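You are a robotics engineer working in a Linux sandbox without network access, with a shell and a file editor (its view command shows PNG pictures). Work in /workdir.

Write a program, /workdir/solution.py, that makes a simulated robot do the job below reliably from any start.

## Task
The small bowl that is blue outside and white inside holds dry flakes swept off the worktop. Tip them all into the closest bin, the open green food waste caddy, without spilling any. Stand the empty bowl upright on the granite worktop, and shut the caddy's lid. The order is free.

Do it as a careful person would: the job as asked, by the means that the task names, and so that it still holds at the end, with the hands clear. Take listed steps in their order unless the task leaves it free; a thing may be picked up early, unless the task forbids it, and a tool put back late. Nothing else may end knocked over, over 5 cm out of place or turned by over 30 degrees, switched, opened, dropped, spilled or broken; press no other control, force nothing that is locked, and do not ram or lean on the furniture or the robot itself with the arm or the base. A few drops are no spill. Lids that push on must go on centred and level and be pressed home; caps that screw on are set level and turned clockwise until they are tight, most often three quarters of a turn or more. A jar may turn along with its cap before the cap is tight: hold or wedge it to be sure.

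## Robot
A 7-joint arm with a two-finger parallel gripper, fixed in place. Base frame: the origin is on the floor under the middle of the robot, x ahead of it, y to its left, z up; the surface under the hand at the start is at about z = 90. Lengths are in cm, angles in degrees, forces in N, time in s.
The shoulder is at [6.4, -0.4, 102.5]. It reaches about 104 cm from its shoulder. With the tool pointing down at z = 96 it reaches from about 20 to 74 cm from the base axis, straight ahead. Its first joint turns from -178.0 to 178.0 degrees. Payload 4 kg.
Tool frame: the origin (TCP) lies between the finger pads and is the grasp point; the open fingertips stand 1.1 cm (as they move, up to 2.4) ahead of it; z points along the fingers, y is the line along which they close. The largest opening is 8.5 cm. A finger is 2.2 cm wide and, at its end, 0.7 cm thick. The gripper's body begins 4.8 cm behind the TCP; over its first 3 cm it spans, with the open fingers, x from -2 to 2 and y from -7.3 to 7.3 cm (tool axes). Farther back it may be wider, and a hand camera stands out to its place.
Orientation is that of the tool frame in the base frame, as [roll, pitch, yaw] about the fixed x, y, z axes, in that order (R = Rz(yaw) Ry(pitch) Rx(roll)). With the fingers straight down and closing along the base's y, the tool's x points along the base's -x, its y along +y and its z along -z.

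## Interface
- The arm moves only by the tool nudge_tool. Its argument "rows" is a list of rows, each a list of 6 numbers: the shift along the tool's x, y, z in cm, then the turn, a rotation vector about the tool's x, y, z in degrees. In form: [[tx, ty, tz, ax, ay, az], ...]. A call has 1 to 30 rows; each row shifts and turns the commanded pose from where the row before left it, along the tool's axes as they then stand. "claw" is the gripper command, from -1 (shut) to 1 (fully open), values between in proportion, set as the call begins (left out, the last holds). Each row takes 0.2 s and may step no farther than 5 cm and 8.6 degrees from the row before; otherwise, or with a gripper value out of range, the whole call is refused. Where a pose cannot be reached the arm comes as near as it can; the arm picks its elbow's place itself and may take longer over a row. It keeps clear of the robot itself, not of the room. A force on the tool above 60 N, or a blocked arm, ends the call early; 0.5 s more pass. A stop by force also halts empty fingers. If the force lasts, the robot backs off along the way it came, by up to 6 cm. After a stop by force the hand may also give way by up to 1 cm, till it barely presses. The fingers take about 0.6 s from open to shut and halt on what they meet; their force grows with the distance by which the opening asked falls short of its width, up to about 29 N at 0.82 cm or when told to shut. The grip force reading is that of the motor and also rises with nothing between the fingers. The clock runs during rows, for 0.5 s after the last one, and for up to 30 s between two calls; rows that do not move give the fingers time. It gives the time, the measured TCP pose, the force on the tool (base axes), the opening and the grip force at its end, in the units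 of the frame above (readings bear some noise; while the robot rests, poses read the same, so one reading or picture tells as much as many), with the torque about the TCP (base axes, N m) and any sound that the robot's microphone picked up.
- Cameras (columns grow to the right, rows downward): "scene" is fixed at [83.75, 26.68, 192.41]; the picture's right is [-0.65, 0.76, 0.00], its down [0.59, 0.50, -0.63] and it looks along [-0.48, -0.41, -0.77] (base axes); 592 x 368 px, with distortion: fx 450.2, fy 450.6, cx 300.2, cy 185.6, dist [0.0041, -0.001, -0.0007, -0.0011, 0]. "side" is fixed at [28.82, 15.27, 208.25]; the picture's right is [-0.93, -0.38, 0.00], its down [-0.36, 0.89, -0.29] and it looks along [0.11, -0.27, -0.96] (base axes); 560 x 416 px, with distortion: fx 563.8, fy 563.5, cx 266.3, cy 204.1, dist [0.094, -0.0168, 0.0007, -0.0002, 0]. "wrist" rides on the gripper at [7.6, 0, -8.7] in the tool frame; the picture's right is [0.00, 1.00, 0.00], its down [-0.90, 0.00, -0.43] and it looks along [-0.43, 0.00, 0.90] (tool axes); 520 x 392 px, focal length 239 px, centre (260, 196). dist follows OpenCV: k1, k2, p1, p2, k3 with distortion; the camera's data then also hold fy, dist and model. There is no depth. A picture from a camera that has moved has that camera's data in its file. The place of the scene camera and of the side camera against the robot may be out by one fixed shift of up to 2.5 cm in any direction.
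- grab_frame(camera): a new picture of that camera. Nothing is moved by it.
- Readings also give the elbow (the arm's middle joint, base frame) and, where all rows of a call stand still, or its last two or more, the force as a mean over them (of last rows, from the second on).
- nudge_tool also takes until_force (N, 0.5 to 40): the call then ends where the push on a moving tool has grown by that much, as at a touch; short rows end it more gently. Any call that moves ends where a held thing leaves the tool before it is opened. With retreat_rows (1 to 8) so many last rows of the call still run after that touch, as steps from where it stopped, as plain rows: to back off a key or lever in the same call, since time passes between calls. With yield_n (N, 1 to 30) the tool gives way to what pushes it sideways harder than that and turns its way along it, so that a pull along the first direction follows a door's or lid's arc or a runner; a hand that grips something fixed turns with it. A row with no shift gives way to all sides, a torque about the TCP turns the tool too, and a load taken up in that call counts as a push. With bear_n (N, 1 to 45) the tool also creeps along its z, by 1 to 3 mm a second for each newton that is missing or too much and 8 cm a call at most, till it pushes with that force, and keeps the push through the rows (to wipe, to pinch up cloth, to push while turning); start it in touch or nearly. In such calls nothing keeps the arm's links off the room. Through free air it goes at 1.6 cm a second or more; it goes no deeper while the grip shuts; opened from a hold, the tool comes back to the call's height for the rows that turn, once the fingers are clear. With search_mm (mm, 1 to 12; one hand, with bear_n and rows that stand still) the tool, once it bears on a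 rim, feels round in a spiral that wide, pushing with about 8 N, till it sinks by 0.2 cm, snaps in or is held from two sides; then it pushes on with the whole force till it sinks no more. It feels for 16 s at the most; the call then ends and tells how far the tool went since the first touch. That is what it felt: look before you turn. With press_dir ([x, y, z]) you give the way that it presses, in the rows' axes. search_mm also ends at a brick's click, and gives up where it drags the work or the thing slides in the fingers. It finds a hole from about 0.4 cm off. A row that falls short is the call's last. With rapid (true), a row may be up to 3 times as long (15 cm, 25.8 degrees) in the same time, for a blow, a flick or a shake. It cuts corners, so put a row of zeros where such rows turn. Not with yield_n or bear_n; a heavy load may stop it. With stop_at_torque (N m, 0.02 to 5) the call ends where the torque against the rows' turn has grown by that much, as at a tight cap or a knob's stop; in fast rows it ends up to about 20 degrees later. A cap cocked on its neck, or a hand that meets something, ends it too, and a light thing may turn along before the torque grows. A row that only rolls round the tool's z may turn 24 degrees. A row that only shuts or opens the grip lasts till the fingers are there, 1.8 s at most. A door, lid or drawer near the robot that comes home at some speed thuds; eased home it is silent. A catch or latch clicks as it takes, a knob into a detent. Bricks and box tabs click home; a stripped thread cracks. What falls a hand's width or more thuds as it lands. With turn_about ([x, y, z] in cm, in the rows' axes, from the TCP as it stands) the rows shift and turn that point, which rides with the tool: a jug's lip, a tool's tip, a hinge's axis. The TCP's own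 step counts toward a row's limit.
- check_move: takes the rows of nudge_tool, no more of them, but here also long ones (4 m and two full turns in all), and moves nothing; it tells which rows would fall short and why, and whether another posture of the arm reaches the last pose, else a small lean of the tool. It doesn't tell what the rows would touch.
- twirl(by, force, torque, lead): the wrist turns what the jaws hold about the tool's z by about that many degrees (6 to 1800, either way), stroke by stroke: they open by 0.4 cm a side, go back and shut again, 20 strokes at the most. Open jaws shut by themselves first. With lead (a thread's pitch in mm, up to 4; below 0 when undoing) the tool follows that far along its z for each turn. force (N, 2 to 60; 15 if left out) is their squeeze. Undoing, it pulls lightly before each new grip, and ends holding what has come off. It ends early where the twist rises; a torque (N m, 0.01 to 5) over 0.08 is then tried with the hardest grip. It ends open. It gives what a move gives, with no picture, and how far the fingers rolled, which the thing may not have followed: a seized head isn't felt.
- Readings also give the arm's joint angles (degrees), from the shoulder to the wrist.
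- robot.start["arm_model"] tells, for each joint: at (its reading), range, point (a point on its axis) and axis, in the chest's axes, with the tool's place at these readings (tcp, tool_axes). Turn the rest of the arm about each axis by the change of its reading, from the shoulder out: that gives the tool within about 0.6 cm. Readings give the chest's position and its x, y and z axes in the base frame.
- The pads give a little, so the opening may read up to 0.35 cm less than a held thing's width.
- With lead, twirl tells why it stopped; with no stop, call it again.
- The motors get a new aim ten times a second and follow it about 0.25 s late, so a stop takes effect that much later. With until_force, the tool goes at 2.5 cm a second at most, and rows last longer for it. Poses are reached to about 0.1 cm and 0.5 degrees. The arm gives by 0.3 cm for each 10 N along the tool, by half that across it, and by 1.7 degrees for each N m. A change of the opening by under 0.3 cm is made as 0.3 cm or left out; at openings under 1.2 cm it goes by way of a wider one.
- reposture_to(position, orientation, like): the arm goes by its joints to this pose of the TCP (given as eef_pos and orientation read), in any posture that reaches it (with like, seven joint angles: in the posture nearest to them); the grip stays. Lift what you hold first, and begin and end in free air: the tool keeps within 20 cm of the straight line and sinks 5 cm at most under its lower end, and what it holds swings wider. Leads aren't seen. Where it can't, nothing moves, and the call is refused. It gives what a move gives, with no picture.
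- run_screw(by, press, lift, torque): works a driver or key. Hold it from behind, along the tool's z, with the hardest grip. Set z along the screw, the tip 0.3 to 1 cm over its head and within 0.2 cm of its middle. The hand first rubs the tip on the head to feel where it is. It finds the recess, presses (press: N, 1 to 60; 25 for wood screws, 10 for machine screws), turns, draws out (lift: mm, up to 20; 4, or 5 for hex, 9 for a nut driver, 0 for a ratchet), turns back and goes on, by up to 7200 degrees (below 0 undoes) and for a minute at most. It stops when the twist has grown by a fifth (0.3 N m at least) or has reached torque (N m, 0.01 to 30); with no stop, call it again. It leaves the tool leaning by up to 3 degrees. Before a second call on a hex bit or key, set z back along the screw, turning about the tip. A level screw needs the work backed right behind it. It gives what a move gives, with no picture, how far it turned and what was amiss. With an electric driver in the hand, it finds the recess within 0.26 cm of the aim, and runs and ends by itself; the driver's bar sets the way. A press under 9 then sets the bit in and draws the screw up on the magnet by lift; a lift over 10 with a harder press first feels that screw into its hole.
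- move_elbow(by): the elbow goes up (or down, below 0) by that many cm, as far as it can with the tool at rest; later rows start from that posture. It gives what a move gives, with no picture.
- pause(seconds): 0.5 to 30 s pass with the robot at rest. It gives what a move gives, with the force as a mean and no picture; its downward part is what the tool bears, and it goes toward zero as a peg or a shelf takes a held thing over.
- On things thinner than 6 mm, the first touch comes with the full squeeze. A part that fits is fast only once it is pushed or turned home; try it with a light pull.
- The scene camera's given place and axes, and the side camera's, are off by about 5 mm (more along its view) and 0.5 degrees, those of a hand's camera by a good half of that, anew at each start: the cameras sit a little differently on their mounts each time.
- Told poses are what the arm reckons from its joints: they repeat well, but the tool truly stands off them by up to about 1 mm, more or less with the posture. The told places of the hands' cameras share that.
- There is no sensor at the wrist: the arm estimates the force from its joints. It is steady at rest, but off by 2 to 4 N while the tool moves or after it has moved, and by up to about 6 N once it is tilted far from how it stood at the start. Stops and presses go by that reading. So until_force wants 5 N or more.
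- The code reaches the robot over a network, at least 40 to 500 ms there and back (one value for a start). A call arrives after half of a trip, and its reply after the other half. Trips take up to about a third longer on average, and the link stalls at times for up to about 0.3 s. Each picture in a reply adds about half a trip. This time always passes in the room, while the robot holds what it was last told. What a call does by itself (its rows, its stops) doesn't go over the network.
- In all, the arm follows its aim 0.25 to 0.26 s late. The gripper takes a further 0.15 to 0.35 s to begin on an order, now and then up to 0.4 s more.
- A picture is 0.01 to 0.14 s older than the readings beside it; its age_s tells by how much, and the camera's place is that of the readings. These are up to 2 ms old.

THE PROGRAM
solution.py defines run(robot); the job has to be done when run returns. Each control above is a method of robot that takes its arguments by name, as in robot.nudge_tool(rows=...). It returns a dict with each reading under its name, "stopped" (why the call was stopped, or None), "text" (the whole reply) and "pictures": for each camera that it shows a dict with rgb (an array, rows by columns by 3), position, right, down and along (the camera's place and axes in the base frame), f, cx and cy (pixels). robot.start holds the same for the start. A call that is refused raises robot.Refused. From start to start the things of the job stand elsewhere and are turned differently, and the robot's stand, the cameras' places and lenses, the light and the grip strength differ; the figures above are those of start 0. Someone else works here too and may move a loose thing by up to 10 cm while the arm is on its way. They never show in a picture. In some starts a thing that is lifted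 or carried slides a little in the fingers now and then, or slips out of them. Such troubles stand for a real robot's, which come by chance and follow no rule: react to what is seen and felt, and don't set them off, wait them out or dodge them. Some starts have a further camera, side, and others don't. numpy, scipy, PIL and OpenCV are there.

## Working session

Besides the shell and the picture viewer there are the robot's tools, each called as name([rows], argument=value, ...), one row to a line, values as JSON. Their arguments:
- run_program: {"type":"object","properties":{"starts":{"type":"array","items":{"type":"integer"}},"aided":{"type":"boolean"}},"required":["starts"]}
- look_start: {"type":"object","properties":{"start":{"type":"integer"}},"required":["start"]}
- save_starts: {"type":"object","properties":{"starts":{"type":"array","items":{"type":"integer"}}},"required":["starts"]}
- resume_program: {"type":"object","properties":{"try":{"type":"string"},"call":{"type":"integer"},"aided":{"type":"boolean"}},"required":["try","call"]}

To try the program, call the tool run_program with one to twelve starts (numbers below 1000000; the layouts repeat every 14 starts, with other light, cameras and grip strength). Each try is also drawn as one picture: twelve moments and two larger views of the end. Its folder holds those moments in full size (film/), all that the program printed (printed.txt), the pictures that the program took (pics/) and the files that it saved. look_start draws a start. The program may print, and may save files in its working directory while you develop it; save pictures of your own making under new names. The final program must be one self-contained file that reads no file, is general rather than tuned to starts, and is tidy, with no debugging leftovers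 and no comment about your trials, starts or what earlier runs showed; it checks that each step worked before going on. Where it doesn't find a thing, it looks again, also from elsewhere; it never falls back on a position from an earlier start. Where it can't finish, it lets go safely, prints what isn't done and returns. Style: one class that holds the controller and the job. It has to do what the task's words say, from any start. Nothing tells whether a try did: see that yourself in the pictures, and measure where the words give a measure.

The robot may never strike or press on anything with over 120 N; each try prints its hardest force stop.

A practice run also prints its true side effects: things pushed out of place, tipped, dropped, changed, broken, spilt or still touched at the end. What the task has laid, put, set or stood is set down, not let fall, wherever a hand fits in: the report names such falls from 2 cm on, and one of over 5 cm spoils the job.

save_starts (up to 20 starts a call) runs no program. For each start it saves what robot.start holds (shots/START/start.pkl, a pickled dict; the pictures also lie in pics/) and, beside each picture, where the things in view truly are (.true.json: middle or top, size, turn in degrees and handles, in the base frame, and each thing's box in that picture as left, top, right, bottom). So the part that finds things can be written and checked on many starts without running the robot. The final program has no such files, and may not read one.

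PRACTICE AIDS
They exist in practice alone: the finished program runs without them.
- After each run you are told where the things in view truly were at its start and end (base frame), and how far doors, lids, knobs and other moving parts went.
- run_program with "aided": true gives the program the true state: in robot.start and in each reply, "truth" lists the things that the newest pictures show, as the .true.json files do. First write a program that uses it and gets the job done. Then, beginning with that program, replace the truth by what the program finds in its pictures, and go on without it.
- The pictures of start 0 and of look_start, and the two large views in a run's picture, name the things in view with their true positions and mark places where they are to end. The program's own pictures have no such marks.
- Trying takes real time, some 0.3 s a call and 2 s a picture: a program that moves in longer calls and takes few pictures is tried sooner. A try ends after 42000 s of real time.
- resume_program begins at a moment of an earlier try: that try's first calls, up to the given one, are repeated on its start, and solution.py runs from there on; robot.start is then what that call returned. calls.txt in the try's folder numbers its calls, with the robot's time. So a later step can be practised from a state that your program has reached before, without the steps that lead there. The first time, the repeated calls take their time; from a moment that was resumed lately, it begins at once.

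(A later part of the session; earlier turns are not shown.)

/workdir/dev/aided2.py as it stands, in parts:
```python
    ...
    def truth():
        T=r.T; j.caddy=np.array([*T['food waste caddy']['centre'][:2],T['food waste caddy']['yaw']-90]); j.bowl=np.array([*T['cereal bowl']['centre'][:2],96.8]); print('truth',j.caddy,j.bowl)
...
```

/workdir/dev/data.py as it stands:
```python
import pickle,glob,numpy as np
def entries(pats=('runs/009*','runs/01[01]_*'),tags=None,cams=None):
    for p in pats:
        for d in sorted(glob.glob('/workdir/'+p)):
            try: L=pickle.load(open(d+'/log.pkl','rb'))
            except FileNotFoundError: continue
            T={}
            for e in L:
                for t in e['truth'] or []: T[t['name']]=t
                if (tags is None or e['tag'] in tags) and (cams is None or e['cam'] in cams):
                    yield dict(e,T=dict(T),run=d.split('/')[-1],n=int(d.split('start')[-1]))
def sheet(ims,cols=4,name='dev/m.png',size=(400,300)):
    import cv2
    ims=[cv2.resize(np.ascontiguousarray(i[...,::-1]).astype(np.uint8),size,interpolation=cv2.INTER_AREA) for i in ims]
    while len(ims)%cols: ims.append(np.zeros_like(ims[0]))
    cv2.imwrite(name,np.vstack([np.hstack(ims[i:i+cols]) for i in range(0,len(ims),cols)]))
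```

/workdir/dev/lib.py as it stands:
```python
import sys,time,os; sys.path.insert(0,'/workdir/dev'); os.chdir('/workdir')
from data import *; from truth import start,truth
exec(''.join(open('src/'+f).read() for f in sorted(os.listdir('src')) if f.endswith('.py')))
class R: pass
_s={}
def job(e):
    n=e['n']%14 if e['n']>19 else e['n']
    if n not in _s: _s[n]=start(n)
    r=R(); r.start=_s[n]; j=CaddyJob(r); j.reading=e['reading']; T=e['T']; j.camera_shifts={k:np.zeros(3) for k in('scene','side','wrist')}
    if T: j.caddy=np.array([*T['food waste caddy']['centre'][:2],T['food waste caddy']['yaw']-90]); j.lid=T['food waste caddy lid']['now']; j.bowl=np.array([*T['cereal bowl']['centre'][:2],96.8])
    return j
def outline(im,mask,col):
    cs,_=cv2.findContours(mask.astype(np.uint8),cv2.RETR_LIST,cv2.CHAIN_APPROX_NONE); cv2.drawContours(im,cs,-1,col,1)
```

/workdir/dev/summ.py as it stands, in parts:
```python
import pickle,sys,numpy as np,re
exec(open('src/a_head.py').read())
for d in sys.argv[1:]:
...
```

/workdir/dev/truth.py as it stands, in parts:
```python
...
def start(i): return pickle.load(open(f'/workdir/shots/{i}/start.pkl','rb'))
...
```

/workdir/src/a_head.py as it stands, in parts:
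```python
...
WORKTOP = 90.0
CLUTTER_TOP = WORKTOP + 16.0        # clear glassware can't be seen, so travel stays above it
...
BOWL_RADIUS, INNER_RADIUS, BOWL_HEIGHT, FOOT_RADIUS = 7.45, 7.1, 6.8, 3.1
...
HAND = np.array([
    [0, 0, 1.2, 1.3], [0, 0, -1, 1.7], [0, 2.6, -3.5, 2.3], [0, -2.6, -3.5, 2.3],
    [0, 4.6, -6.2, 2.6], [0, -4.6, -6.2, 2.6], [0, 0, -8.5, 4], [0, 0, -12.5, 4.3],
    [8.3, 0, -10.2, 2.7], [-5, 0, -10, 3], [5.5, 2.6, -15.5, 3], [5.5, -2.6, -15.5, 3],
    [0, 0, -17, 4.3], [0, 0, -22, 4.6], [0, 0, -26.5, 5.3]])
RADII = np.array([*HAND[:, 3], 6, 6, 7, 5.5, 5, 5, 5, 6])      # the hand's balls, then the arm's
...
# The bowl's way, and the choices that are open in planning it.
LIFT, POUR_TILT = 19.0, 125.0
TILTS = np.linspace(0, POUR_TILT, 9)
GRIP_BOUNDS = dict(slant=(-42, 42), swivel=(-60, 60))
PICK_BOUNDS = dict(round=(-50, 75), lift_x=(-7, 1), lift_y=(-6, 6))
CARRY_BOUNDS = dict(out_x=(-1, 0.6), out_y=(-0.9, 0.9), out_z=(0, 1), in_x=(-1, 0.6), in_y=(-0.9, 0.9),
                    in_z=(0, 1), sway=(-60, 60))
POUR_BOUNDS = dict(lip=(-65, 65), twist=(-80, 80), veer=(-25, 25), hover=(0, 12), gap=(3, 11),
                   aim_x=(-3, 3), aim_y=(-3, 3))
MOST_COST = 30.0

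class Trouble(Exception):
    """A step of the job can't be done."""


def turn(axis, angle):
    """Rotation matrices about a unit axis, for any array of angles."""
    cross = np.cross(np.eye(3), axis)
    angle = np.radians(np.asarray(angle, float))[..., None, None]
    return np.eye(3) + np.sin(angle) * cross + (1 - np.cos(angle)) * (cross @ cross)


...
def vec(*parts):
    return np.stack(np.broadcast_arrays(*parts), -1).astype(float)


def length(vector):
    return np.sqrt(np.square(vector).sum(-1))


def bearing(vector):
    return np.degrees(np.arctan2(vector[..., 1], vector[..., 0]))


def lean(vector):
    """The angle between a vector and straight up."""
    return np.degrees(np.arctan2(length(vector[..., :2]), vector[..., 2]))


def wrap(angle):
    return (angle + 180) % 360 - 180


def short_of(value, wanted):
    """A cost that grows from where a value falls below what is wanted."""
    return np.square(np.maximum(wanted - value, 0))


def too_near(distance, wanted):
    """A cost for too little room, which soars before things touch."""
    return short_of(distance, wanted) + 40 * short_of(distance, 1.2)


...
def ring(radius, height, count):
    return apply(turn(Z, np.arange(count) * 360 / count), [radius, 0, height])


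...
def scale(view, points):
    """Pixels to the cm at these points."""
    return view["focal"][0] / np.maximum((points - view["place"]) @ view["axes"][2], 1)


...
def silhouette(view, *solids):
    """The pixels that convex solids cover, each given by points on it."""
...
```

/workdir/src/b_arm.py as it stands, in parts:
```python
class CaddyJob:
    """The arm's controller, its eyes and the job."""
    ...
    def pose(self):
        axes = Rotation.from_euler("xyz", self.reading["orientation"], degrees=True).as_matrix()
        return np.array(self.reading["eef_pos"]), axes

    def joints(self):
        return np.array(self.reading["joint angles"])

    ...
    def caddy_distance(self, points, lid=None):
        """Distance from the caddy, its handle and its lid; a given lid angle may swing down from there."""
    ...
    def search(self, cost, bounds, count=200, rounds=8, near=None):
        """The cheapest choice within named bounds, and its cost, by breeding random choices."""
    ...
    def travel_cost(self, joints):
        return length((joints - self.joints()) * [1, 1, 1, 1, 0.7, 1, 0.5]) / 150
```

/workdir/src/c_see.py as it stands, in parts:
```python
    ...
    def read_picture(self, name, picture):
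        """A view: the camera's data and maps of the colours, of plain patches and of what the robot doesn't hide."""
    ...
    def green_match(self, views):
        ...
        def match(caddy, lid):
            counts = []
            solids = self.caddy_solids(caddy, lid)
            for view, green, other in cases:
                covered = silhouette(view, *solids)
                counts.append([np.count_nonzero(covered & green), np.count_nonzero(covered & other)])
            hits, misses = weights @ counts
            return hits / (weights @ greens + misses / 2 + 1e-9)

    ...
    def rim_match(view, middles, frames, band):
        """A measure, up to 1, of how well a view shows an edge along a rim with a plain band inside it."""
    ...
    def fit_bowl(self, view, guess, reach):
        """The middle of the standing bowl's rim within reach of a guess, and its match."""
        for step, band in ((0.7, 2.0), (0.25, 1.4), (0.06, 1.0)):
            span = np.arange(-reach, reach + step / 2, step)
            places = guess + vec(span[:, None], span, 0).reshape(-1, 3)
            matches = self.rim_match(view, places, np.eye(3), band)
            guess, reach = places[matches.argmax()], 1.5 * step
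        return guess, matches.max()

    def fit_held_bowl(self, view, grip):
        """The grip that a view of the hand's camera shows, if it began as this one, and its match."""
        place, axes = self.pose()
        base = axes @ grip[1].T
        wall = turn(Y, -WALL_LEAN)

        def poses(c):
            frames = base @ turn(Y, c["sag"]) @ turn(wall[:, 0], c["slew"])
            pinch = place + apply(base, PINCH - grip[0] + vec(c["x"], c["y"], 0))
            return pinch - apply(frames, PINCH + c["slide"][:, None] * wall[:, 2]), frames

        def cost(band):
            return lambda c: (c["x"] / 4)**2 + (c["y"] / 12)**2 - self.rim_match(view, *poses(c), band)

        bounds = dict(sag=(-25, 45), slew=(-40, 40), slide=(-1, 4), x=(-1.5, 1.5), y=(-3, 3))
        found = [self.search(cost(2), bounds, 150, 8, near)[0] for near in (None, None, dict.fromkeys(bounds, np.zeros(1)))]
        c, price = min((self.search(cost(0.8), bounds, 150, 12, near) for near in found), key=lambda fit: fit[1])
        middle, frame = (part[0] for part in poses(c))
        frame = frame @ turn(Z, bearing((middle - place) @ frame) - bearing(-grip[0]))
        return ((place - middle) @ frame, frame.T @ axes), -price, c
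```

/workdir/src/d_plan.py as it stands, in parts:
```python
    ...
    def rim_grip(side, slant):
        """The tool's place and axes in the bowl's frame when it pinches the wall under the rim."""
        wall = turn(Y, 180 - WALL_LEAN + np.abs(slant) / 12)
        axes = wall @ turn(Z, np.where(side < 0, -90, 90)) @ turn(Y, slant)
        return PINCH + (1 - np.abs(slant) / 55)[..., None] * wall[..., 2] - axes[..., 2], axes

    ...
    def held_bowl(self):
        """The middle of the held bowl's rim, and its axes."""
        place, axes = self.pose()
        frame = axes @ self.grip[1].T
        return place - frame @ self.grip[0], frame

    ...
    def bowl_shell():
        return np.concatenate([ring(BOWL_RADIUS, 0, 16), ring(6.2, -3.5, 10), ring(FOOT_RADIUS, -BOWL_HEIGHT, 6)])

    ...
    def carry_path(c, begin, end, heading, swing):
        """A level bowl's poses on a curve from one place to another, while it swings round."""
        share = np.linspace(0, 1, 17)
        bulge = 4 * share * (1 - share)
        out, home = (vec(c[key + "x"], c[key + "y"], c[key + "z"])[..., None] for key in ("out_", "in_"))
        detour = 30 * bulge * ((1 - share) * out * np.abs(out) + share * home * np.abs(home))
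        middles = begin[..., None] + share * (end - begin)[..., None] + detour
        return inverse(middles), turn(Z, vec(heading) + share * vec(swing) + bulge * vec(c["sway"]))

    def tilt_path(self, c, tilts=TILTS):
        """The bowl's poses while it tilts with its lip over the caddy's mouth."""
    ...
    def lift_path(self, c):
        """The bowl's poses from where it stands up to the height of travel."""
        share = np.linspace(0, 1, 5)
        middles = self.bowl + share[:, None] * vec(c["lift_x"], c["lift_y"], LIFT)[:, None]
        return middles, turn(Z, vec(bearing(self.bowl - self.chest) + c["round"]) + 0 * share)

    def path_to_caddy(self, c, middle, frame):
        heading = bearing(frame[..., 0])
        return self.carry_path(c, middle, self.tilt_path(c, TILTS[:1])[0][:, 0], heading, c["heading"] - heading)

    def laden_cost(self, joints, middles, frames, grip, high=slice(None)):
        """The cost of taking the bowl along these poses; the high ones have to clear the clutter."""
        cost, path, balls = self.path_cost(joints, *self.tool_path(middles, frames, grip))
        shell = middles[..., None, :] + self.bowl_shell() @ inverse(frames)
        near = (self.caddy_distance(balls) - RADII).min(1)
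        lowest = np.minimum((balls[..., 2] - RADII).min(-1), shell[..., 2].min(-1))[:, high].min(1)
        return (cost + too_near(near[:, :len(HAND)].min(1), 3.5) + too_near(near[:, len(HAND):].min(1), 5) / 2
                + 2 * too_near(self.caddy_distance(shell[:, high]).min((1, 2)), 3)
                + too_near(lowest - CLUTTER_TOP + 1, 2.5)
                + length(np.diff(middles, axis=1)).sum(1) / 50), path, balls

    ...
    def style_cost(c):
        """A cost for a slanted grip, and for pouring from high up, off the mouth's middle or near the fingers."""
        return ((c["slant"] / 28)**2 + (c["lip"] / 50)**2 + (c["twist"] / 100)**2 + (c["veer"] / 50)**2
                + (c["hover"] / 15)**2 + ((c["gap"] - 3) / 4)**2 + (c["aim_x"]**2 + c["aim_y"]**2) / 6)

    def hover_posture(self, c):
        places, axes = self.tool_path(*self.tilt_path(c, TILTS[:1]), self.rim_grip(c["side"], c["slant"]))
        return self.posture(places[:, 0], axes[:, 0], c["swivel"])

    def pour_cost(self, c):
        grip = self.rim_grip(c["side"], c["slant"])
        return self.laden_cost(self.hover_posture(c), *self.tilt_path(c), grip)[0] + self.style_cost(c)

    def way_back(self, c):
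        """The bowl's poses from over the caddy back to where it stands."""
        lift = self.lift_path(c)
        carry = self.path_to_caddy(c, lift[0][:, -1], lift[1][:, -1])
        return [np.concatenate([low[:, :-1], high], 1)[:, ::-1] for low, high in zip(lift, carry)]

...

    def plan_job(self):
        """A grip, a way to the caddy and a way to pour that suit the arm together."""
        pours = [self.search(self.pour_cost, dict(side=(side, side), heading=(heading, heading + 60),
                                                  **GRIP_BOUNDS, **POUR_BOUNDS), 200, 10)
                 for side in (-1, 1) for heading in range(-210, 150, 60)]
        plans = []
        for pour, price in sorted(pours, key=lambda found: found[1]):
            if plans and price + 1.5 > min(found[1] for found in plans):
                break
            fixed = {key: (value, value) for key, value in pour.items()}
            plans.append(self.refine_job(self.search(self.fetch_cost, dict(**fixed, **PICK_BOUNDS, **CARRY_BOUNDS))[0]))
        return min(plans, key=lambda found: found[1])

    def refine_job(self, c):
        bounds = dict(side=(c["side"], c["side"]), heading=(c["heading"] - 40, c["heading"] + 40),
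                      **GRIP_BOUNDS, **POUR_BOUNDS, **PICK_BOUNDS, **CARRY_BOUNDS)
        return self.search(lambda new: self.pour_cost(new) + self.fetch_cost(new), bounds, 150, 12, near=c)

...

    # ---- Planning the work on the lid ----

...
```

View /workdir/dev/m.png

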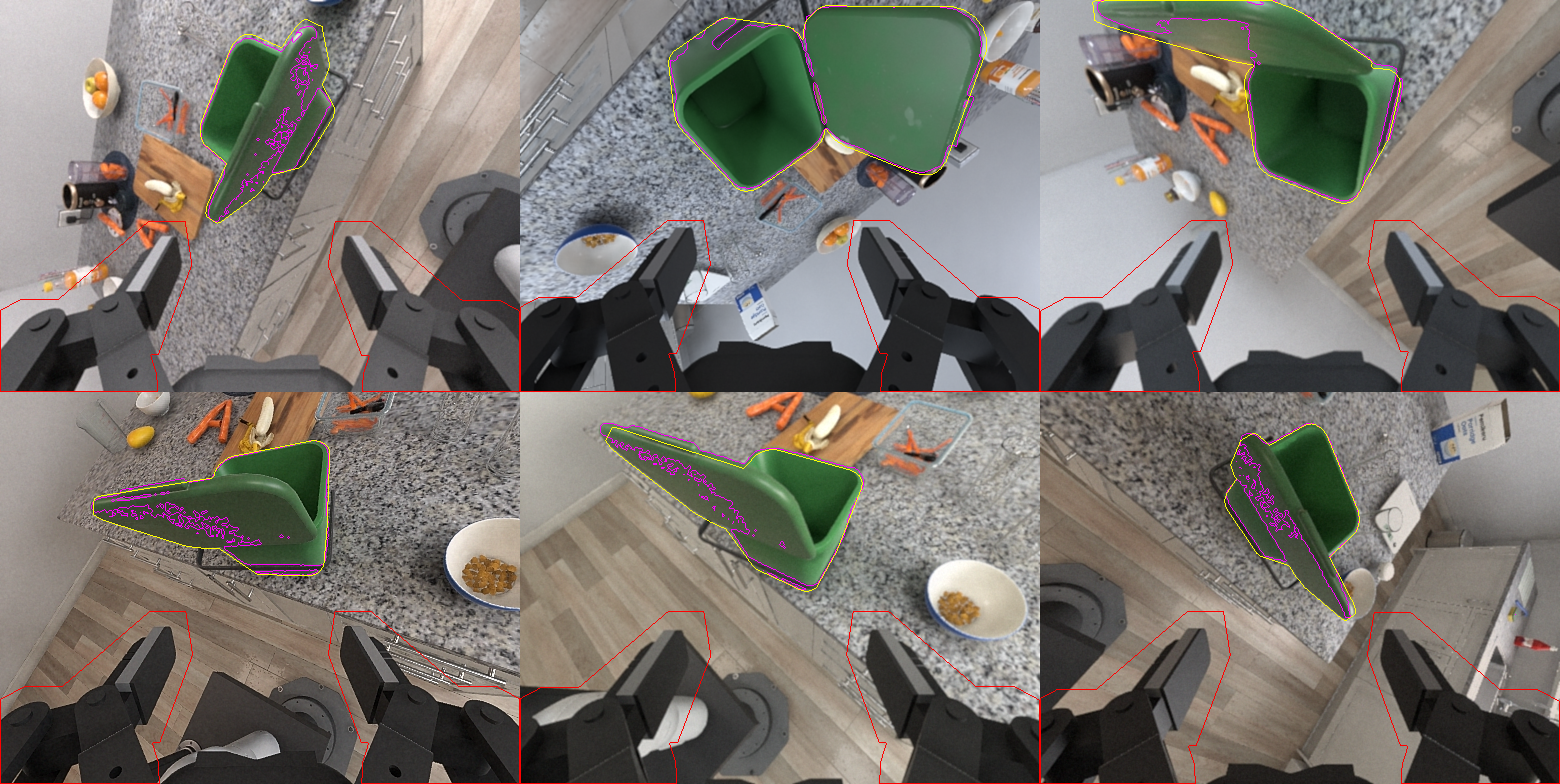

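```bash
cd /workdir && cat > dev/t3.py <<'E'
exec(open('/workdir/dev/lib.py').read())
np.set_printoptions(precision=1,suppress=True)
if len(sys.argv)>1: INNER_RADIUS=float(sys.argv[1])
E=list(entries(cams=['wrist'])); rng=np.random.default_rng(1); S={}
for run in sorted(set(e['run'] for e in E)):
    out=[]; out2=[]
    for e in E:
        if e['run']!=run: continue
        j=job(e); v=j.read_picture('wrist',e['pic']); b=e['T']['cereal bowl']
        if e['tag'] in('over','near','shut','left'):
            t=time.time(); p,m=j.fit_bowl(v,j.bowl+[*rng.uniform(-9,9,2),0],13); out.append(f"{e['tag']} {(p-j.bowl)[:2]} {m:.2f}"); S.setdefault(e['tag'],[]).append((p-j.bowl)[:2])
        if e['tag']=='shut':
            p,A=j.pose(); F=turn(Z,bearing(j.bowl-p)); g=((p-j.bowl)@F,F.T@A)
        if e['tag'] in('shut','high','hover','level','low'):
            t=time.time(); j.grip,m,c=j.fit_held_bowl(v,g); mid,F=j.held_bowl(); d=(mid-3.4*F[:,2]-b['centre'])@F
            out2.append(f"{d} {lean(F[:,2]):.0f}/{b['tilt']} {m:.2f}"); S.setdefault('held',[]).append(d);  S.setdefault('xy',[]).append([c['x'][0],c['y'][0]])
    if len(sys.argv)<3: print(run,' | '.join(out)); print('     ',' | '.join(out2))
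for k,v in S.items(): print(k,np.mean(v,0).round(2).tolist(),np.std(v,0).round(2).tolist())
E
export OMP_NUM_THREADS=1 OPENBLAS_NUM_THREADS=1; time python3 dev/t3.py
```

```text
009_start1 over [-0.1  0.4] 0.80 | near [-0.5  0.2] 0.72 | shut [-0.7  0.1] 0.74 | left [0.  0.4] 0.71
      [ 0.4  0.  -0.7] 3/0 0.78 | [ 0.7 -0.  -0.9] 5/1 0.79 | [ 0.5  0.  -0.8] 4/1 0.75 | [ 0.6 -0.2 -1. ] 9/5 0.80 | [ 0.2  0.2 -0.5] 6/5 0.82
010_start2 over [0.  0.3] 0.83 | near [-0.2  0.3] 0.70 | shut [-0.2  0.2] 0.68 | left [0.1 0.3] 0.80
      [ 0.4  0.2 -0.3] 2/1 0.73 | [ 0.4  0.3 -0.3] 2/0 0.73 | [ 0.6  0.1 -0.6] 2/1 0.73 | [ 0.3  0.1 -0.3] 1/0 0.74 | [ 0.4  0.2 -0.4] 2/1 0.74
010_start3 over [-0.1  0.3] 0.87 | near [0.3 0.3] 0.73 | shut [0.5 0.1] 0.58 | left [-0.1  0.4] 0.86
      [0.2 0.2 0.2] 2/1 0.77 | [0.1 0.3 0.3] 3/2 0.77 | [ 0.5  0.2 -0. ] 4/1 0.71 | [0.2 0.2 0.1] 4/2 0.66 | [0.2 0.2 0.2] 3/2 0.68
010_start4 over [-0.1  0.5] 0.79 | near [-0.5  0.5] 0.63 | shut [-1.   0.7] 0.55 | left [-0.2  0.5] 0.79
      [ 0.3  0.4 -0.5] 1/0 0.68 | [ 0.4  0.2 -0.6] 0/1 0.67 | [ 0.5  0.3 -0.6] 1/1 0.66 | [ 1.  0. -1.] 3/1 0.65 | [ 0.4  0.3 -0.5] 2/1 0.71
010_start5 over [0.2 0.3] 0.88 | near [0.5 0.1] 0.68 | shut [0.8 0.1] 0.62 | left [0.3 0.1] 0.82
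      [0.1 0.1 0.5] 1/0 0.73 | [-0.2  0.1  0.6] 5/5 0.71 | [-0.  -0.1  0.6] 7/7 0.73 | [ 0.  -0.1  0.5] 12/11 0.72 | [ 0.1 -0.1  0.3] 9/11 0.72
010_start6 over [-0.1 -0.3] 0.86 | near [-0.3 -0.3] 0.77 | shut [-0.2 -0.2] 0.72 | left [-0.  -0.2] 0.77
      [ 0.4 -0.4 -0.4] 3/1 0.75 | [ 0.4 -0.4 -0.5] 5/1 0.74 | [-0.1 -0.4 -0.2] 2/1 0.75 | [-0.1 -0.4 -0.1] 5/4 0.76 | [ 0.  -0.3 -0.3] 5/4 0.79
010_start7 over [0.3 0.1] 0.90 | near [0.2 0.1] 0.71 | shut [0.8 0.3] 0.57 | left [0.1 0. ] 0.78
      [ 0.4 -0.2  0. ] 3/3 0.79 | [ 0.3 -0.1  0. ] 4/3 0.79 | [-0.  -0.1  0.2] 4/4 0.73 | [ 0.6 -0.3 -0.5] 8/4 0.71 | [ 0.2 -0.1  0. ] 4/4 0.80
011_start10 over [-0.3  0.4] 0.86 | near [-0.   0.5] 0.67 | shut [0.2 0.5] 0.74 | left [-0.3  0.4] 0.80
      [-0.2  0.5  0.2] 0/0 0.78 | [-0.1  0.5  0.1] 1/0 0.76 | [0.2 0.6 0. ] 0/0 0.65 | [-0.2  0.5  0.2] 2/1 0.72 | [-0.3  0.5  0.3] 1/2 0.79
011_start11 over [-0.2  0.1] 0.88 | near [ 0.1 -0.1] 0.63 | shut [0.9 0.8] 0.54 | left [-0.2  0.1] 0.80
      [0.2 0.  0.4] 4/1 0.75 | [-0.4  0.1  0.3] 33/31 0.58 | [ 0.3  0.1 -0. ] 16/18 0.69 | [-0.2  0.   0.7] 2/2 0.73 | [ 0.3 -0.1  0. ] 5/1 0.76
011_start12 over [0.1 0.2] 0.91 | near [0.3 0.1] 0.72 | shut [0.5 0.2] 0.58 | left [0.2 0.1] 0.89
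      [ 1.   0.1 -0.4] 5/1 0.74 | [ 0.5  0.  -0. ] 4/2 0.69 | [ 0.  -0.1  0.3] 3/4 0.73 | [-0.2 -0.1  0.4] 9/9 0.70 | [ 0.4  0.1 -0. ] 7/8 0.72
011_start13 over [0.3 0.4] 0.82 | near [0.  0.2] 0.70 | shut [-0.1  0.4] 0.58 | left [0.2 0.3] 0.84
      [ 0.   0.3 -0.1] 1/0 0.67 | [ 0.3  0.2 -0.2] 1/2 0.69 | [ 0.8 -0.1 -0.6] 1/2 0.67 | [ 1.1  0.  -0.8] 1/2 0.63 | [ 0.1  0.2 -0.1] 3/2 0.65
011_start14 over [-0.   0.4] 0.81 | near [0.7 0.3] 0.65 | shut [1.5 0.1] 0.48 | left [-0.1  0.5] 0.79
      [0.  0.4 0.6] 0/0 0.65 | [0.1 0.5 0.6] 1/0 0.63 | [0.4 0.3 0.4] 2/0 0.62 | [0.5 0.3 0.2] 2/0 0.52 | [-0.1  0.5  0.7] 1/0 0.65
011_start8 over [0.3 0.1] 0.88 | near [0.8 0. ] 0.72 | shut [ 1.3 -0.1] 0.56 | left [0.3 0.1] 0.83
      [ 0.5 -0.1  0.4] 3/1 0.76 | [ 0.2 -0.1  0.5] 2/1 0.74 | [ 0.6 -0.2  0.1] 3/1 0.75 | [-0.1 -0.1  0.6] 4/2 0.75 | [ 0.  -0.   0.6] 3/3 0.75
011_start9 over [-0.1  0.1] 0.90 | near [0.1 0.1] 0.73 | shut [1.1 1. ] 0.56 | left [-0.3  0.1] 0.79
      [ 0.7 -0.3 -0.4] 7/3 0.79 | [ 0.5 -0.1 -0.2] 6/3 0.79 | [ 0.1 -0.1  0.2] 4/3 0.79 | [ 0.3 -0.1 -0. ] 8/6 0.81 | [ 0.1 -0.   0.1] 6/6 0.82
over [0.01, 0.24] [0.18, 0.2]
near [0.11, 0.17] [0.38, 0.2]
shut [0.38, 0.3] [0.72, 0.33]
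held [0.25, 0.07, -0.03] [0.31, 0.24, 0.44]
xy [0.14, -0.05] [0.2, 0.39]
left [0.01, 0.23] [0.2, 0.22]
real	0m11.834s
user	0m11.647s
sys	0m0.315s
```

```bash
cd /workdir && python3 - <<'E'
s=open('src/c_see.py').read()
a=s.index("        for step, band in ((0.7"); b=s.index("    def fit_held_bowl")
s=s[:a]+'''        span = np.linspace(-reach, reach, 3 * reach + 1)
        places = guess + vec(span[:, None], span, 0).reshape(-1, 3)
        place = places[self.rim_match(view, places, np.eye(3), 2).argmax()]
        c, price = self.search(lambda c: (c["z"] / 4)**2 - self.rim_match(view, place + vec(*c.values()), np.eye(3), 1),
                               dict.fromkeys("xyz", (-1.5, 1.5)), 80)
        return place + vec(c["x"], c["y"], 0)[0], -price

'''+s[b:]
open('src/c_see.py','w').write(s)
E
export OMP_NUM_THREADS=1 OPENBLAS_NUM_THREADS=1; for r in 7.0 7.1 7.2; do python3 dev/t3.py $r q; echo; done
```

```text
over [-0.09, 0.22] [0.23, 0.23]
near [-0.05, 0.12] [0.23, 0.27]
shut [-0.12, 0.12] [0.49, 0.33]
held [0.28, 0.05, -0.01] [0.35, 0.28, 0.44]
xy [0.13, -0.07] [0.22, 0.43]
left [-0.11, 0.18] [0.24, 0.25]

over [0.02, 0.24] [0.22, 0.18]
near [0.05, 0.17] [0.21, 0.22]
shut [-0.19, 0.1] [0.32, 0.22]
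held [0.26, 0.07, -0.05] [0.3, 0.24, 0.44]
xy [0.14, -0.04] [0.19, 0.39]
left [-0.0, 0.21] [0.24, 0.2]

over [0.12, 0.26] [0.23, 0.16]
near [0.06, 0.2] [0.31, 0.19]
shut [-0.15, 0.14] [0.33, 0.17]
held [0.29, 0.1, -0.1] [0.29, 0.2, 0.43]
xy [0.16, 0.01] [0.18, 0.31]
left [0.13, 0.23] [0.25, 0.19]
```

```bash
cd /workdir && cat >> src/c_see.py <<'E'

    @staticmethod
    def flake_area(view, middle, frame=np.eye(3)):
        """How many square cm of flakes a view shows through the bowl's mouth."""
        mouth = silhouette(view, middle + ring(INNER_RADIUS - 0.7, 0, 24) @ frame.T)
        return np.count_nonzero(mouth & view["amber"]) / scale(view, middle - 5 * frame[:, 2])**2

    def spot_bowls(self, view):
        """The places within the arm's reach that look most like the bowl in this view, each after its score."""
        places = vec(np.arange(25, 100, 0.8)[:, None], np.arange(-80, 80, 0.8), WORKTOP + BOWL_HEIGHT).reshape(-1, 3)
        places = places[(length(places - self.chest) < 105) & (self.caddy_distance(places) > 3)]
        matches = self.rim_match(view, places, np.eye(3), 2)
        found = []
        for _ in range(4):
            place, match = self.fit_bowl(view, places[matches.argmax()], 1)
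            matches[length(places - place) < 8] = -1
            blue = np.count_nonzero(silhouette(view, place + 1.1 * self.bowl_shell()) & view["blue"])
            signs = min(self.flake_area(view, place) / 4, 1) + min(blue / scale(view, place)**2 / 4, 1)
            found.append((match * (1 + signs / 2), place))
        return found
E
cat > dev/t4.py <<'E'
exec(open('/workdir/dev/lib.py').read())
np.set_printoptions(precision=1,suppress=True)
E=[dict(n=i,run='s%d'%i,reading=start(i),T=truth(i),cam=k,pic=p) for i in range(20) for k,p in start(i)['pictures'].items()]+list(entries(tags=['survey']))+[dict(e,run=e['run']+'b') for e in entries(tags=['behind'])]
last=None
for e in E:
    j=job(e); v=j.read_picture(e['cam'],e['pic']); t=time.time(); F=j.spot_bowls(v)
    good=max([f for f in F if length(f[1]-j.bowl)<4.5],key=lambda f:f[0],default=(0,j.bowl)); bad=max([f for f in F if length(f[1]-j.bowl)>=4.5],key=lambda f:f[0])
    if e['run']!=last: print('\n'+e['run'],end=' '); last=e['run']
    print(f"| {e['cam'][:2]} {good[0]:.2f} e{length(good[1]-j.bowl):.1f} bad {bad[0]:.2f}",bad[1][:2].round() if bad[0]>.45 else '',end='')
print(time.time()-t)
E
export OMP_NUM_THREADS=1 OPENBLAS_NUM_THREADS=1; python3 dev/t4.py
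```

```text
s0 | sc 1.38 e2.3 bad 0.29 | wr 1.47 e0.1 bad 0.48 [83. 15.]| si 1.30 e1.7 bad 0.57 [72. 27.]
s1 | sc 1.55 e0.9 bad 0.42 | wr 0.00 e0.0 bad 0.54 [77. 17.]| si 1.21 e0.7 bad 0.47 [84. 28.]
s2 | sc 1.32 e0.8 bad 0.35 | wr 0.00 e0.0 bad 0.32 | si 1.23 e0.6 bad 0.44 
s3 | sc 0.98 e2.5 bad 0.45 [ 65. -59.]| wr 0.00 e0.0 bad 0.51 [ 97. -17.]| si 1.27 e0.9 bad 0.54 [93.  4.]
s4 | sc 1.75 e1.0 bad 0.39 | wr 0.00 e0.0 bad 0.34 | si 1.17 e1.3 bad 0.52 [102.   0.]
s5 | sc 1.52 e1.9 bad 0.48 [95.  4.]| wr 0.00 e0.0 bad 0.39 | si 1.24 e1.5 bad 0.59 [95.  6.]
s6 | sc 1.31 e1.9 bad 0.40 | wr 0.00 e0.0 bad 0.34 | si 1.27 e1.5 bad 0.50 [97.  2.]
s7 | sc 1.28 e0.8 bad 0.46 [30.  3.]| wr 1.23 e0.5 bad 0.71 [73. 18.]| si 1.20 e0.3 bad 0.47 [95. -6.]
s8 | sc 1.13 e2.8 bad 0.38 | wr 0.00 e0.0 bad 0.44 | si 1.14 e1.0 bad 0.45 
s9 | sc 1.57 e0.4 bad 0.61 [73. 21.]| wr 0.00 e0.0 bad 0.47 [70. 12.]| si 1.12 e1.8 bad 0.51 [93. -6.]
s10 | sc 1.54 e0.4 bad 0.42 | wr 0.00 e0.0 bad 0.40 | si 1.26 e0.8 bad 0.74 [97. -0.]
s11 | sc 1.26 e2.8 bad 0.37 | wr 0.00 e0.0 bad 0.48 [83. 32.]| si 1.27 e1.4 bad 0.58 [91. -1.]
s12 | sc 1.19 e2.8 bad 0.29 | wr 1.44 e0.3 bad 0.31 | si 1.23 e1.4 bad 0.46 [92.  5.]
s13 | sc 1.52 e2.6 bad 0.46 [99. 40.]| wr 0.00 e0.0 bad 0.45 | si 1.20 e1.1 bad 0.48 [97. -2.]
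s14 | sc 1.23 e1.8 bad 0.41 | wr 1.39 e1.0 bad 0.47 [83. 15.]| si 1.00 e0.7 bad 0.39 
s15 | sc 1.36 e0.8 bad 0.39 | wr 0.00 e0.0 bad 0.46 [77. 17.]| si 1.23 e1.0 bad 0.42 
s16 | sc 1.37 e3.0 bad 0.33 | wr 0.00 e0.0 bad 0.40 | si 1.14 e0.4 bad 0.46 [100.   3.]
s17 | sc 1.26 e1.7 bad 0.36 | wr 0.00 e0.0 bad 0.43 | si 1.07 e1.2 bad 0.43 
s18 | sc 1.69 e1.6 bad 0.40 | wr 0.00 e0.0 bad 0.33 | si 1.17 e0.3 bad 0.52 [85. 17.]
s19 | sc 1.19 e0.8 bad 0.54 [98.  4.]| wr 0.00 e0.0 bad 0.44 | si 1.08 e1.6 bad 0.52 [94.  6.]
009_start1 | sc 1.55 e0.9 bad 0.39 | si 1.19 e0.8 bad 0.46 [84. 28.]| wr 0.00 e0.0 bad 0.36 
010_start2 | sc 1.37 e0.8 bad 0.34 | si 1.24 e0.6 bad 0.45 | wr 0.00 e0.0 bad 0.39 
010_start3 | sc 1.00 e2.4 bad 0.47 [ 64. -60.]| si 1.26 e0.9 bad 0.57 [93.  4.]| wr 0.00 e0.0 bad 0.57 [97. 21.]
010_start4 | sc 1.76 e0.9 bad 0.40 | si 1.10 e1.2 bad 0.56 [101.   1.]| wr 1.21 e0.9 bad 0.53 [94. 18.]
010_start5 | sc 1.63 e1.9 bad 0.40 | si 1.22 e1.5 bad 0.61 [95.  6.]| wr 1.13 e0.5 bad 0.37 
010_start6 | sc 1.31 e2.0 bad 0.54 [98.  1.]| si 1.24 e1.4 bad 0.51 [98.  2.]| wr 0.00 e0.0 bad 0.51 [92. 41.]
010_start7 | sc 1.29 e0.9 bad 0.45 | si 1.25 e0.4 bad 0.47 [95. -6.]| wr 1.44 e0.2 bad 0.65 [101.  11.]
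011_start10 | sc 1.54 e0.3 bad 0.27 | si 1.27 e0.8 bad 0.70 [97. -1.]| wr 0.82 e0.4 bad 0.49 [77. 27.]
011_start11 | sc 1.30 e2.9 bad 0.36 | si 1.27 e1.4 bad 0.58 [91. -1.]| wr 0.99 e0.8 bad 0.43 
011_start12 | sc 1.23 e2.6 bad 0.28 | si 1.22 e1.5 bad 0.48 [92.  2.]| wr 1.35 e0.5 bad 0.55 [88. 47.]
011_start13 | sc 1.49 e2.3 bad 0.45 [99. 40.]| si 1.19 e1.1 bad 0.45 [97. -2.]| wr 1.08 e0.8 bad 0.54 [82.  8.]
011_start14 | sc 1.15 e1.7 bad 0.39 | si 1.02 e0.6 bad 0.40 | wr 1.55 e0.4 bad 0.68 [78. 70.]
011_start8 | sc 1.13 e2.7 bad 0.39 | si 1.15 e1.0 bad 0.51 [98.  1.]| wr 0.67 e0.7 bad 0.31 
011_start9 | sc 1.56 e0.4 bad 0.45 | si 1.13 e1.8 bad 0.52 [93. -6.]| wr 0.54 e0.8 bad 0.31 
009_start1b | sc 1.24 e1.1 bad 0.41 | si 0.82 e0.6 bad 0.46 [ 40. -24.]| wr 0.91 e0.5 bad 0.62 [97. 39.]
010_start2b | sc 1.08 e0.6 bad 0.35 | si 1.21 e0.6 bad 0.44 | wr 0.00 e0.0 bad 0.55 [94. 42.]
010_start3b | sc 0.90 e2.6 bad 0.48 [ 65. -59.]| si 0.00 e0.0 bad 0.56 [93.  4.]| wr 0.00 e0.0 bad 0.45 
010_start4b | sc 1.23 e1.1 bad 0.43 | si 0.87 e1.4 bad 0.58 [101.   0.]| wr 0.00 e0.0 bad 0.45 [82. 27.]
010_start5b | sc 1.29 e1.9 bad 0.42 | si 0.81 e1.4 bad 0.60 [95.  6.]| wr 0.00 e0.0 bad 0.70 [75. 31.]
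010_start6b | sc 0.95 e2.2 bad 0.30 | si 0.75 e1.2 bad 0.48 [97.  2.]| wr 0.00 e0.0 bad 0.50 [77. 12.]
010_start7b | sc 1.03 e0.5 bad 0.45 [81. 23.]| si 0.87 e0.4 bad 0.46 [95. -6.]| wr 0.00 e0.0 bad 0.68 [75. 15.]
011_start10b | sc 1.23 e0.3 bad 0.41 | si 0.86 e0.8 bad 0.70 [97. -1.]| wr 0.00 e0.0 bad 0.55 [84. 34.]
011_start11b | sc 0.93 e3.2 bad 0.38 | si 0.93 e1.3 bad 0.58 [91. -1.]| wr 0.00 e0.0 bad 0.76 [88. 39.]
011_start12b | sc 0.99 e3.2 bad 0.26 | si 0.83 e1.6 bad 0.47 [91.  4.]| wr 0.00 e0.0 bad 0.63 [82. 19.]
011_start13b | sc 0.00 e0.0 bad 0.46 [99. 40.]| si 0.58 e1.3 bad 0.48 [97. -2.]| wr 0.00 e0.0 bad 0.65 [73.  1.]
011_start14b | sc 1.32 e1.8 bad 0.40 | si 1.12 e0.6 bad 0.34 | wr 0.00 e0.0 bad 0.28 
011_start8b | sc 0.98 e2.9 bad 0.35 | si 0.77 e1.0 bad 0.48 [98.  1.]| wr 0.36 e0.9 bad 0.44 
011_start9b | sc 1.12 e0.5 bad 0.62 [73. 21.]| si 0.84 e2.0 bad 0.45 | wr 0.38 e1.0 bad 0.29 0.28117966651916504
```

```bash
cd /workdir && python3 - <<'E'
s=open('src/a_head.py').read()
s=s.replace("LIFT, POUR_TILT = 19.0, 125.0\nTILTS = np.linspace(0, POUR_TILT, 9)","LIFT, SAG, POUR_TILT = 19.0, 3.0, 135.0\nTILTS = np.linspace(0, POUR_TILT, 10)")
s=s.replace('''class Trouble(Exception):
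    """A step of the job can't be done."""''','''class Trouble(Exception):
    """A step of the job didn't work."""''')
open('src/a_head.py','w').write(s)

s=open('src/d_plan.py').read()
s=s.replace('''        bulge = 4 * share * (1 - share)
''','''        bulge = 4 * share * (1 - share) * vec(np.minimum(length(end - begin) / 20, 1))
''')
s=s.replace("detour = 30 * bulge * (","detour = 30 * bulge[:, None] * (")
s=s.replace("share * vec(swing) +","share * vec(wrap(swing)) +")
s=s.replace('''        middles = self.bowl + share[:, None] * vec(c["lift_x"], c["lift_y"], LIFT)[:, None]
''','''        spot = self.bowl + vec(c.get("spot_x", 0), c.get("spot_y", 0), 0)
        middles = spot[..., None, :] + share[:, None] * vec(c["lift_x"], c["lift_y"], LIFT)[:, None]
''')
s=s.replace('''                + too_near(lowest - CLUTTER_TOP + 1, 2.5)
''','''                + short_of(self.caddy_distance(shell[:, high, 16:] - sag).min((1, 2)), 2.5) / 2
                + too_near(lowest - CLUTTER_TOP + 1, 2.5)
''')
s=s.replace('''        return (cost + too_near(near[:, :len(HAND)]''','''        sag = SAG * np.maximum(frames[:, high, 2:, 2:], 0) * Z
        return (cost + too_near(near[:, :len(HAND)]''')
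a=s.index("    def way_back"); b=s.index("    def plan_job")
s=s[:a]+'''    def way_back(self, c, middle, frame):
        """The bowl's poses from this one back to where it stands."""
        middles, frames = self.lift_path(c)
        heading = bearing(frames[:, -1, :, 0])
        carry = self.carry_path(c, middles[:, -1], middle, heading, bearing(frame[..., 0]) - heading)
        return [np.concatenate([low[:, :-1], high], 1)[:, ::-1] for low, high in zip((middles, frames), carry)]

    def landing_cost(self, c, joints, middles, frames, grip):
        """The cost of a way back, and the arm's path. The hand should come low only on the robot's side of the bowl."""
        cost, path, balls = self.laden_cost(joints, middles, frames, grip, slice(2, -4))
        hand = balls[:, -1] - middles[:, -1:]
        depth = np.clip(CLUTTER_TOP - balls[:, -1, :, 2] + RADII, 0, 5)
        outside = np.maximum(length(hand[..., :2]) + RADII - BOWL_RADIUS, 0)
        beyond = np.clip((hand[..., 0] + RADII + 8) / 8, 0.1, 3)
        rising = self.caddy_distance(middles[:, -4:, None] + self.bowl_shell()).min((1, 2))
        return (cost + (depth * outside * beyond).max(1) / 20 + short_of(rising, 2.5)
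                + too_near((balls[:, -1, 2:, 2] - RADII[2:]).min(1) - WORKTOP, 2)
                + (c["lift_x"]**2 + c["lift_y"]**2) / 40 + (c["sway"] / 80)**2), path

    def fetch(self, c):
        """The cost of the pick and the carry, and the posture over the bowl that they begin from."""
        way = self.way_back(c, *self.hover_pose(c))
        cost, path = self.landing_cost(c, self.hover_posture(c), *way, self.rim_grip(c["side"], c["slant"]))
        return cost + self.travel_cost(path[:, -5]), path[:, -5]

'''+s[b:]
s=s.replace('''            plans.append(self.refine_job(self.search(self.fetch_cost, dict(**fixed, **PICK_BOUNDS, **CARRY_BOUNDS))[0]))
''','''            draft, _ = self.search(lambda c: self.fetch(c)[0], dict(**fixed, **PICK_BOUNDS, **CARRY_BOUNDS))
            bounds = dict(side=fixed["side"], heading=(pour["heading"] - 40, pour["heading"] + 40),
                          **GRIP_BOUNDS, **POUR_BOUNDS, **PICK_BOUNDS, **CARRY_BOUNDS)
            plans.append(self.search(lambda c: self.pour_cost(c) + self.fetch(c)[0], bounds, 150, 12, near=draft))
''')
a=s.index("    def refine_job"); b=s.index("    # ---- Planning the work on the lid")
s=s[:a]+'''    def revise_plan(self, cost, bounds):
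        """Fit these choices of the plan to how things stand now."""
        c, price = self.search(cost, bounds, 120, 8, near={key: self.plan.get(key, [0]) for key in bounds})
        if price > 8:
            c, price = min((c, price), self.search(cost, bounds, 300, 14), key=lambda found: found[1])
        self.plan.update(c)
        return price

    def route_to_caddy(self):
        """The held bowl's poses from where it is to where the pouring begins."""
        held = self.held_bowl()

        def cost(c):
            way = [np.concatenate(parts, 1) for parts in zip(self.path_to_caddy(c, *held), self.tilt_path(c))]
            return self.laden_cost(self.joints(), *way, self.grip, slice(2, None))[0] + self.style_cost(c)

        heading = self.plan["heading"]
        if self.revise_plan(cost, dict(heading=(heading - 70, heading + 70), **POUR_BOUNDS, **CARRY_BOUNDS)) > MOST_COST:
            raise Trouble("the arm can't pour with this grip")
        return [part[0] for part in self.path_to_caddy(self.plan, *held)]

    def route_back(self):
        """The held bowl's poses from where it is to just over its place on the worktop."""
        held = self.held_bowl()

        def cost(c):
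            aside = (c["spot_x"]**2 + c["spot_y"]**2) / 3
            return aside + self.landing_cost(c, self.joints(), *self.way_back(c, *held), self.grip)[0]

        self.revise_plan(cost, dict(spot_x=(-2, 2), spot_y=(-5, 5), **PICK_BOUNDS, **CARRY_BOUNDS))
        return [part[0, :-1] for part in self.way_back(self.plan, *held)]

'''+s[b:]
s=s.replace('''    def path_to_caddy(self, c, middle, frame):
        heading = bearing(frame[..., 0])
        return self.carry_path(c, middle, self.tilt_path(c, TILTS[:1])[0][:, 0], heading''','''    def hover_pose(self, c):
        return [part[:, 0] for part in self.tilt_path(c, TILTS[:1])]

    def path_to_caddy(self, c, middle, frame):
        heading = bearing(frame[..., 0])
        return self.carry_path(c, middle, self.hover_pose(c)[0], heading''')
s=s.replace('''"""A cost for a slanted grip, and for pouring from high up, off the mouth's middle or near the fingers."""
        return ((c["slant"] / 28)**2 + (c["lip"]''','''"""A cost for pouring from high up, off the mouth's middle or near the fingers."""
        return ((c["lip"]''')
s=s.replace('''        return self.laden_cost(self.hover_posture(c), *self.tilt_path(c), grip)[0] + self.style_cost(c)
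''','''        cost = self.laden_cost(self.hover_posture(c), *self.tilt_path(c), grip)[0]
        return cost + self.style_cost(c) + (c["slant"] / 28)**2
''')
open('src/d_plan.py','w').write('\n'+s)

s=open('src/c_see.py').read()
s=s.replace("misses / 2 + 1e-9","misses / 2 + 0.02")
s=s.replace("return ((place - middle) @ frame, frame.T @ axes), -price, c","return ((place - middle) @ frame, frame.T @ axes), -price")
open('src/c_see.py','w').write(s)
E
cat > dev/plantest.py <<'E'
exec(open('/workdir/dev/lib.py').read())
fm=lambda c:' '.join(f'{k}={v[0]:.{0 if abs(v[0])>10 else 1}f}' for k,v in c.items() if k[:3] not in('out','in_'))
for i in map(int,sys.argv[1:]):
    r=R(); r.start=start(i); T=truth(i); j=CaddyJob(r)
    j.caddy=np.array([*T['food waste caddy']['centre'][:2],T['food waste caddy']['yaw']-90]); j.bowl=np.array([*T['cereal bowl']['centre'][:2],96.8])
    t=time.time(); c,p=j.plan_job(); f,q=j.fetch(c); print(i,'%.1f+%.1f'%(j.pour_cost(c)[0],f[0]),'%.0fs'%(time.time()-t),fm(c))
E
export OMP_NUM_THREADS=1 OPENBLAS_NUM_THREADS=1; python3 dev/plantest.py 0 1 2 3 4 5 6 > /tmp/a.txt & python3 dev/plantest.py 7 8 9 10 11 12 13 > /tmp/b.txt; wait; cat /tmp/a.txt /tmp/b.txt
```

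```text
0 1.5+2.5 13s side=-1.0 heading=101 slant=18 swivel=-13 lip=-20 twist=22 veer=2.0 hover=1.6 gap=4.9 aim_x=0.6 aim_y=0.1 round=50 lift_x=0.5 lift_y=1.1 sway=-19
1 3.7+2.6 10s side=-1.0 heading=58 slant=36 swivel=4.3 lip=6.3 twist=0.6 veer=6.8 hover=9.7 gap=6.8 aim_x=0.1 aim_y=-0.5 round=75 lift_x=-2.8 lift_y=0.6 sway=-27
2 1.4+2.0 10s side=-1.0 heading=81 slant=18 swivel=0.1 lip=-12 twist=11 veer=1.4 hover=0.8 gap=5.3 aim_x=0.2 aim_y=-0.2 round=49 lift_x=-0.1 lift_y=0.7 sway=-3.6
3 2.3+2.5 16s side=-1.0 heading=67 slant=25 swivel=-0.0 lip=-7.7 twist=21 veer=1.1 hover=9.1 gap=5.1 aim_x=-0.1 aim_y=1.1 round=66 lift_x=-0.3 lift_y=0.3 sway=2.9
4 2.4+3.1 21s side=-1.0 heading=96 slant=20 swivel=19 lip=1.4 twist=50 veer=5.7 hover=0.2 gap=6.7 aim_x=-0.4 aim_y=-0.4 round=41 lift_x=0.2 lift_y=-0.2 sway=5.2
5 1.8+2.6 13s side=-1.0 heading=89 slant=26 swivel=6.7 lip=-14 twist=4.4 veer=3.0 hover=1.0 gap=4.8 aim_x=0.5 aim_y=-0.0 round=44 lift_x=-0.0 lift_y=0.4 sway=0.5
6 2.3+3.8 14s side=-1.0 heading=58 slant=26 swivel=7.6 lip=-6.9 twist=52 veer=0.9 hover=2.4 gap=5.1 aim_x=-0.2 aim_y=1.2 round=44 lift_x=-1.4 lift_y=1.0 sway=-22
7 3.3+2.0 11s side=-1.0 heading=96 slant=40 swivel=33 lip=-2.5 twist=64 veer=7.7 hover=2.9 gap=4.2 aim_x=0.1 aim_y=0.0 round=64 lift_x=-0.1 lift_y=0.9 sway=1.0
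8 1.6+2.3 13s side=-1.0 heading=84 slant=27 swivel=15 lip=-16 twist=-0.7 veer=-3.3 hover=2.7 gap=3.9 aim_x=0.0 aim_y=-0.1 round=63 lift_x=0.4 lift_y=0.9 sway=-1.3
9 3.1+2.9 22s side=-1.0 heading=93 slant=38 swivel=52 lip=-2.8 twist=63 veer=-1.6 hover=1.5 gap=4.4 aim_x=-0.1 aim_y=-0.1 round=73 lift_x=-0.2 lift_y=0.1 sway=1.1
10 3.1+2.2 12s side=-1.0 heading=128 slant=35 swivel=60 lip=-6.8 twist=72 veer=-3.7 hover=2.0 gap=3.9 aim_x=0.2 aim_y=-0.1 round=64 lift_x=-0.5 lift_y=0.1 sway=-10
11 1.7+2.3 11s side=-1.0 heading=96 slant=27 swivel=25 lip=-10.0 twist=3.9 veer=0.1 hover=1.8 gap=4.5 aim_x=0.1 aim_y=-0.0 round=69 lift_x=0.0 lift_y=0.2 sway=1.0
12 1.4+2.1 11s side=-1.0 heading=110 slant=19 swivel=-12 lip=-20 twist=13 veer=-1.6 hover=0.6 gap=4.7 aim_x=0.0 aim_y=0.0 round=49 lift_x=0.3 lift_y=1.0 sway=3.8
13 1.8+2.8 15s side=-1.0 heading=45 slant=27 swivel=6.0 lip=-7.2 twist=22 veer=2.0 hover=3.4 gap=4.9 aim_x=-0.2 aim_y=-0.3 round=66 lift_x=-0.9 lift_y=-0.1 sway=-8.2
```

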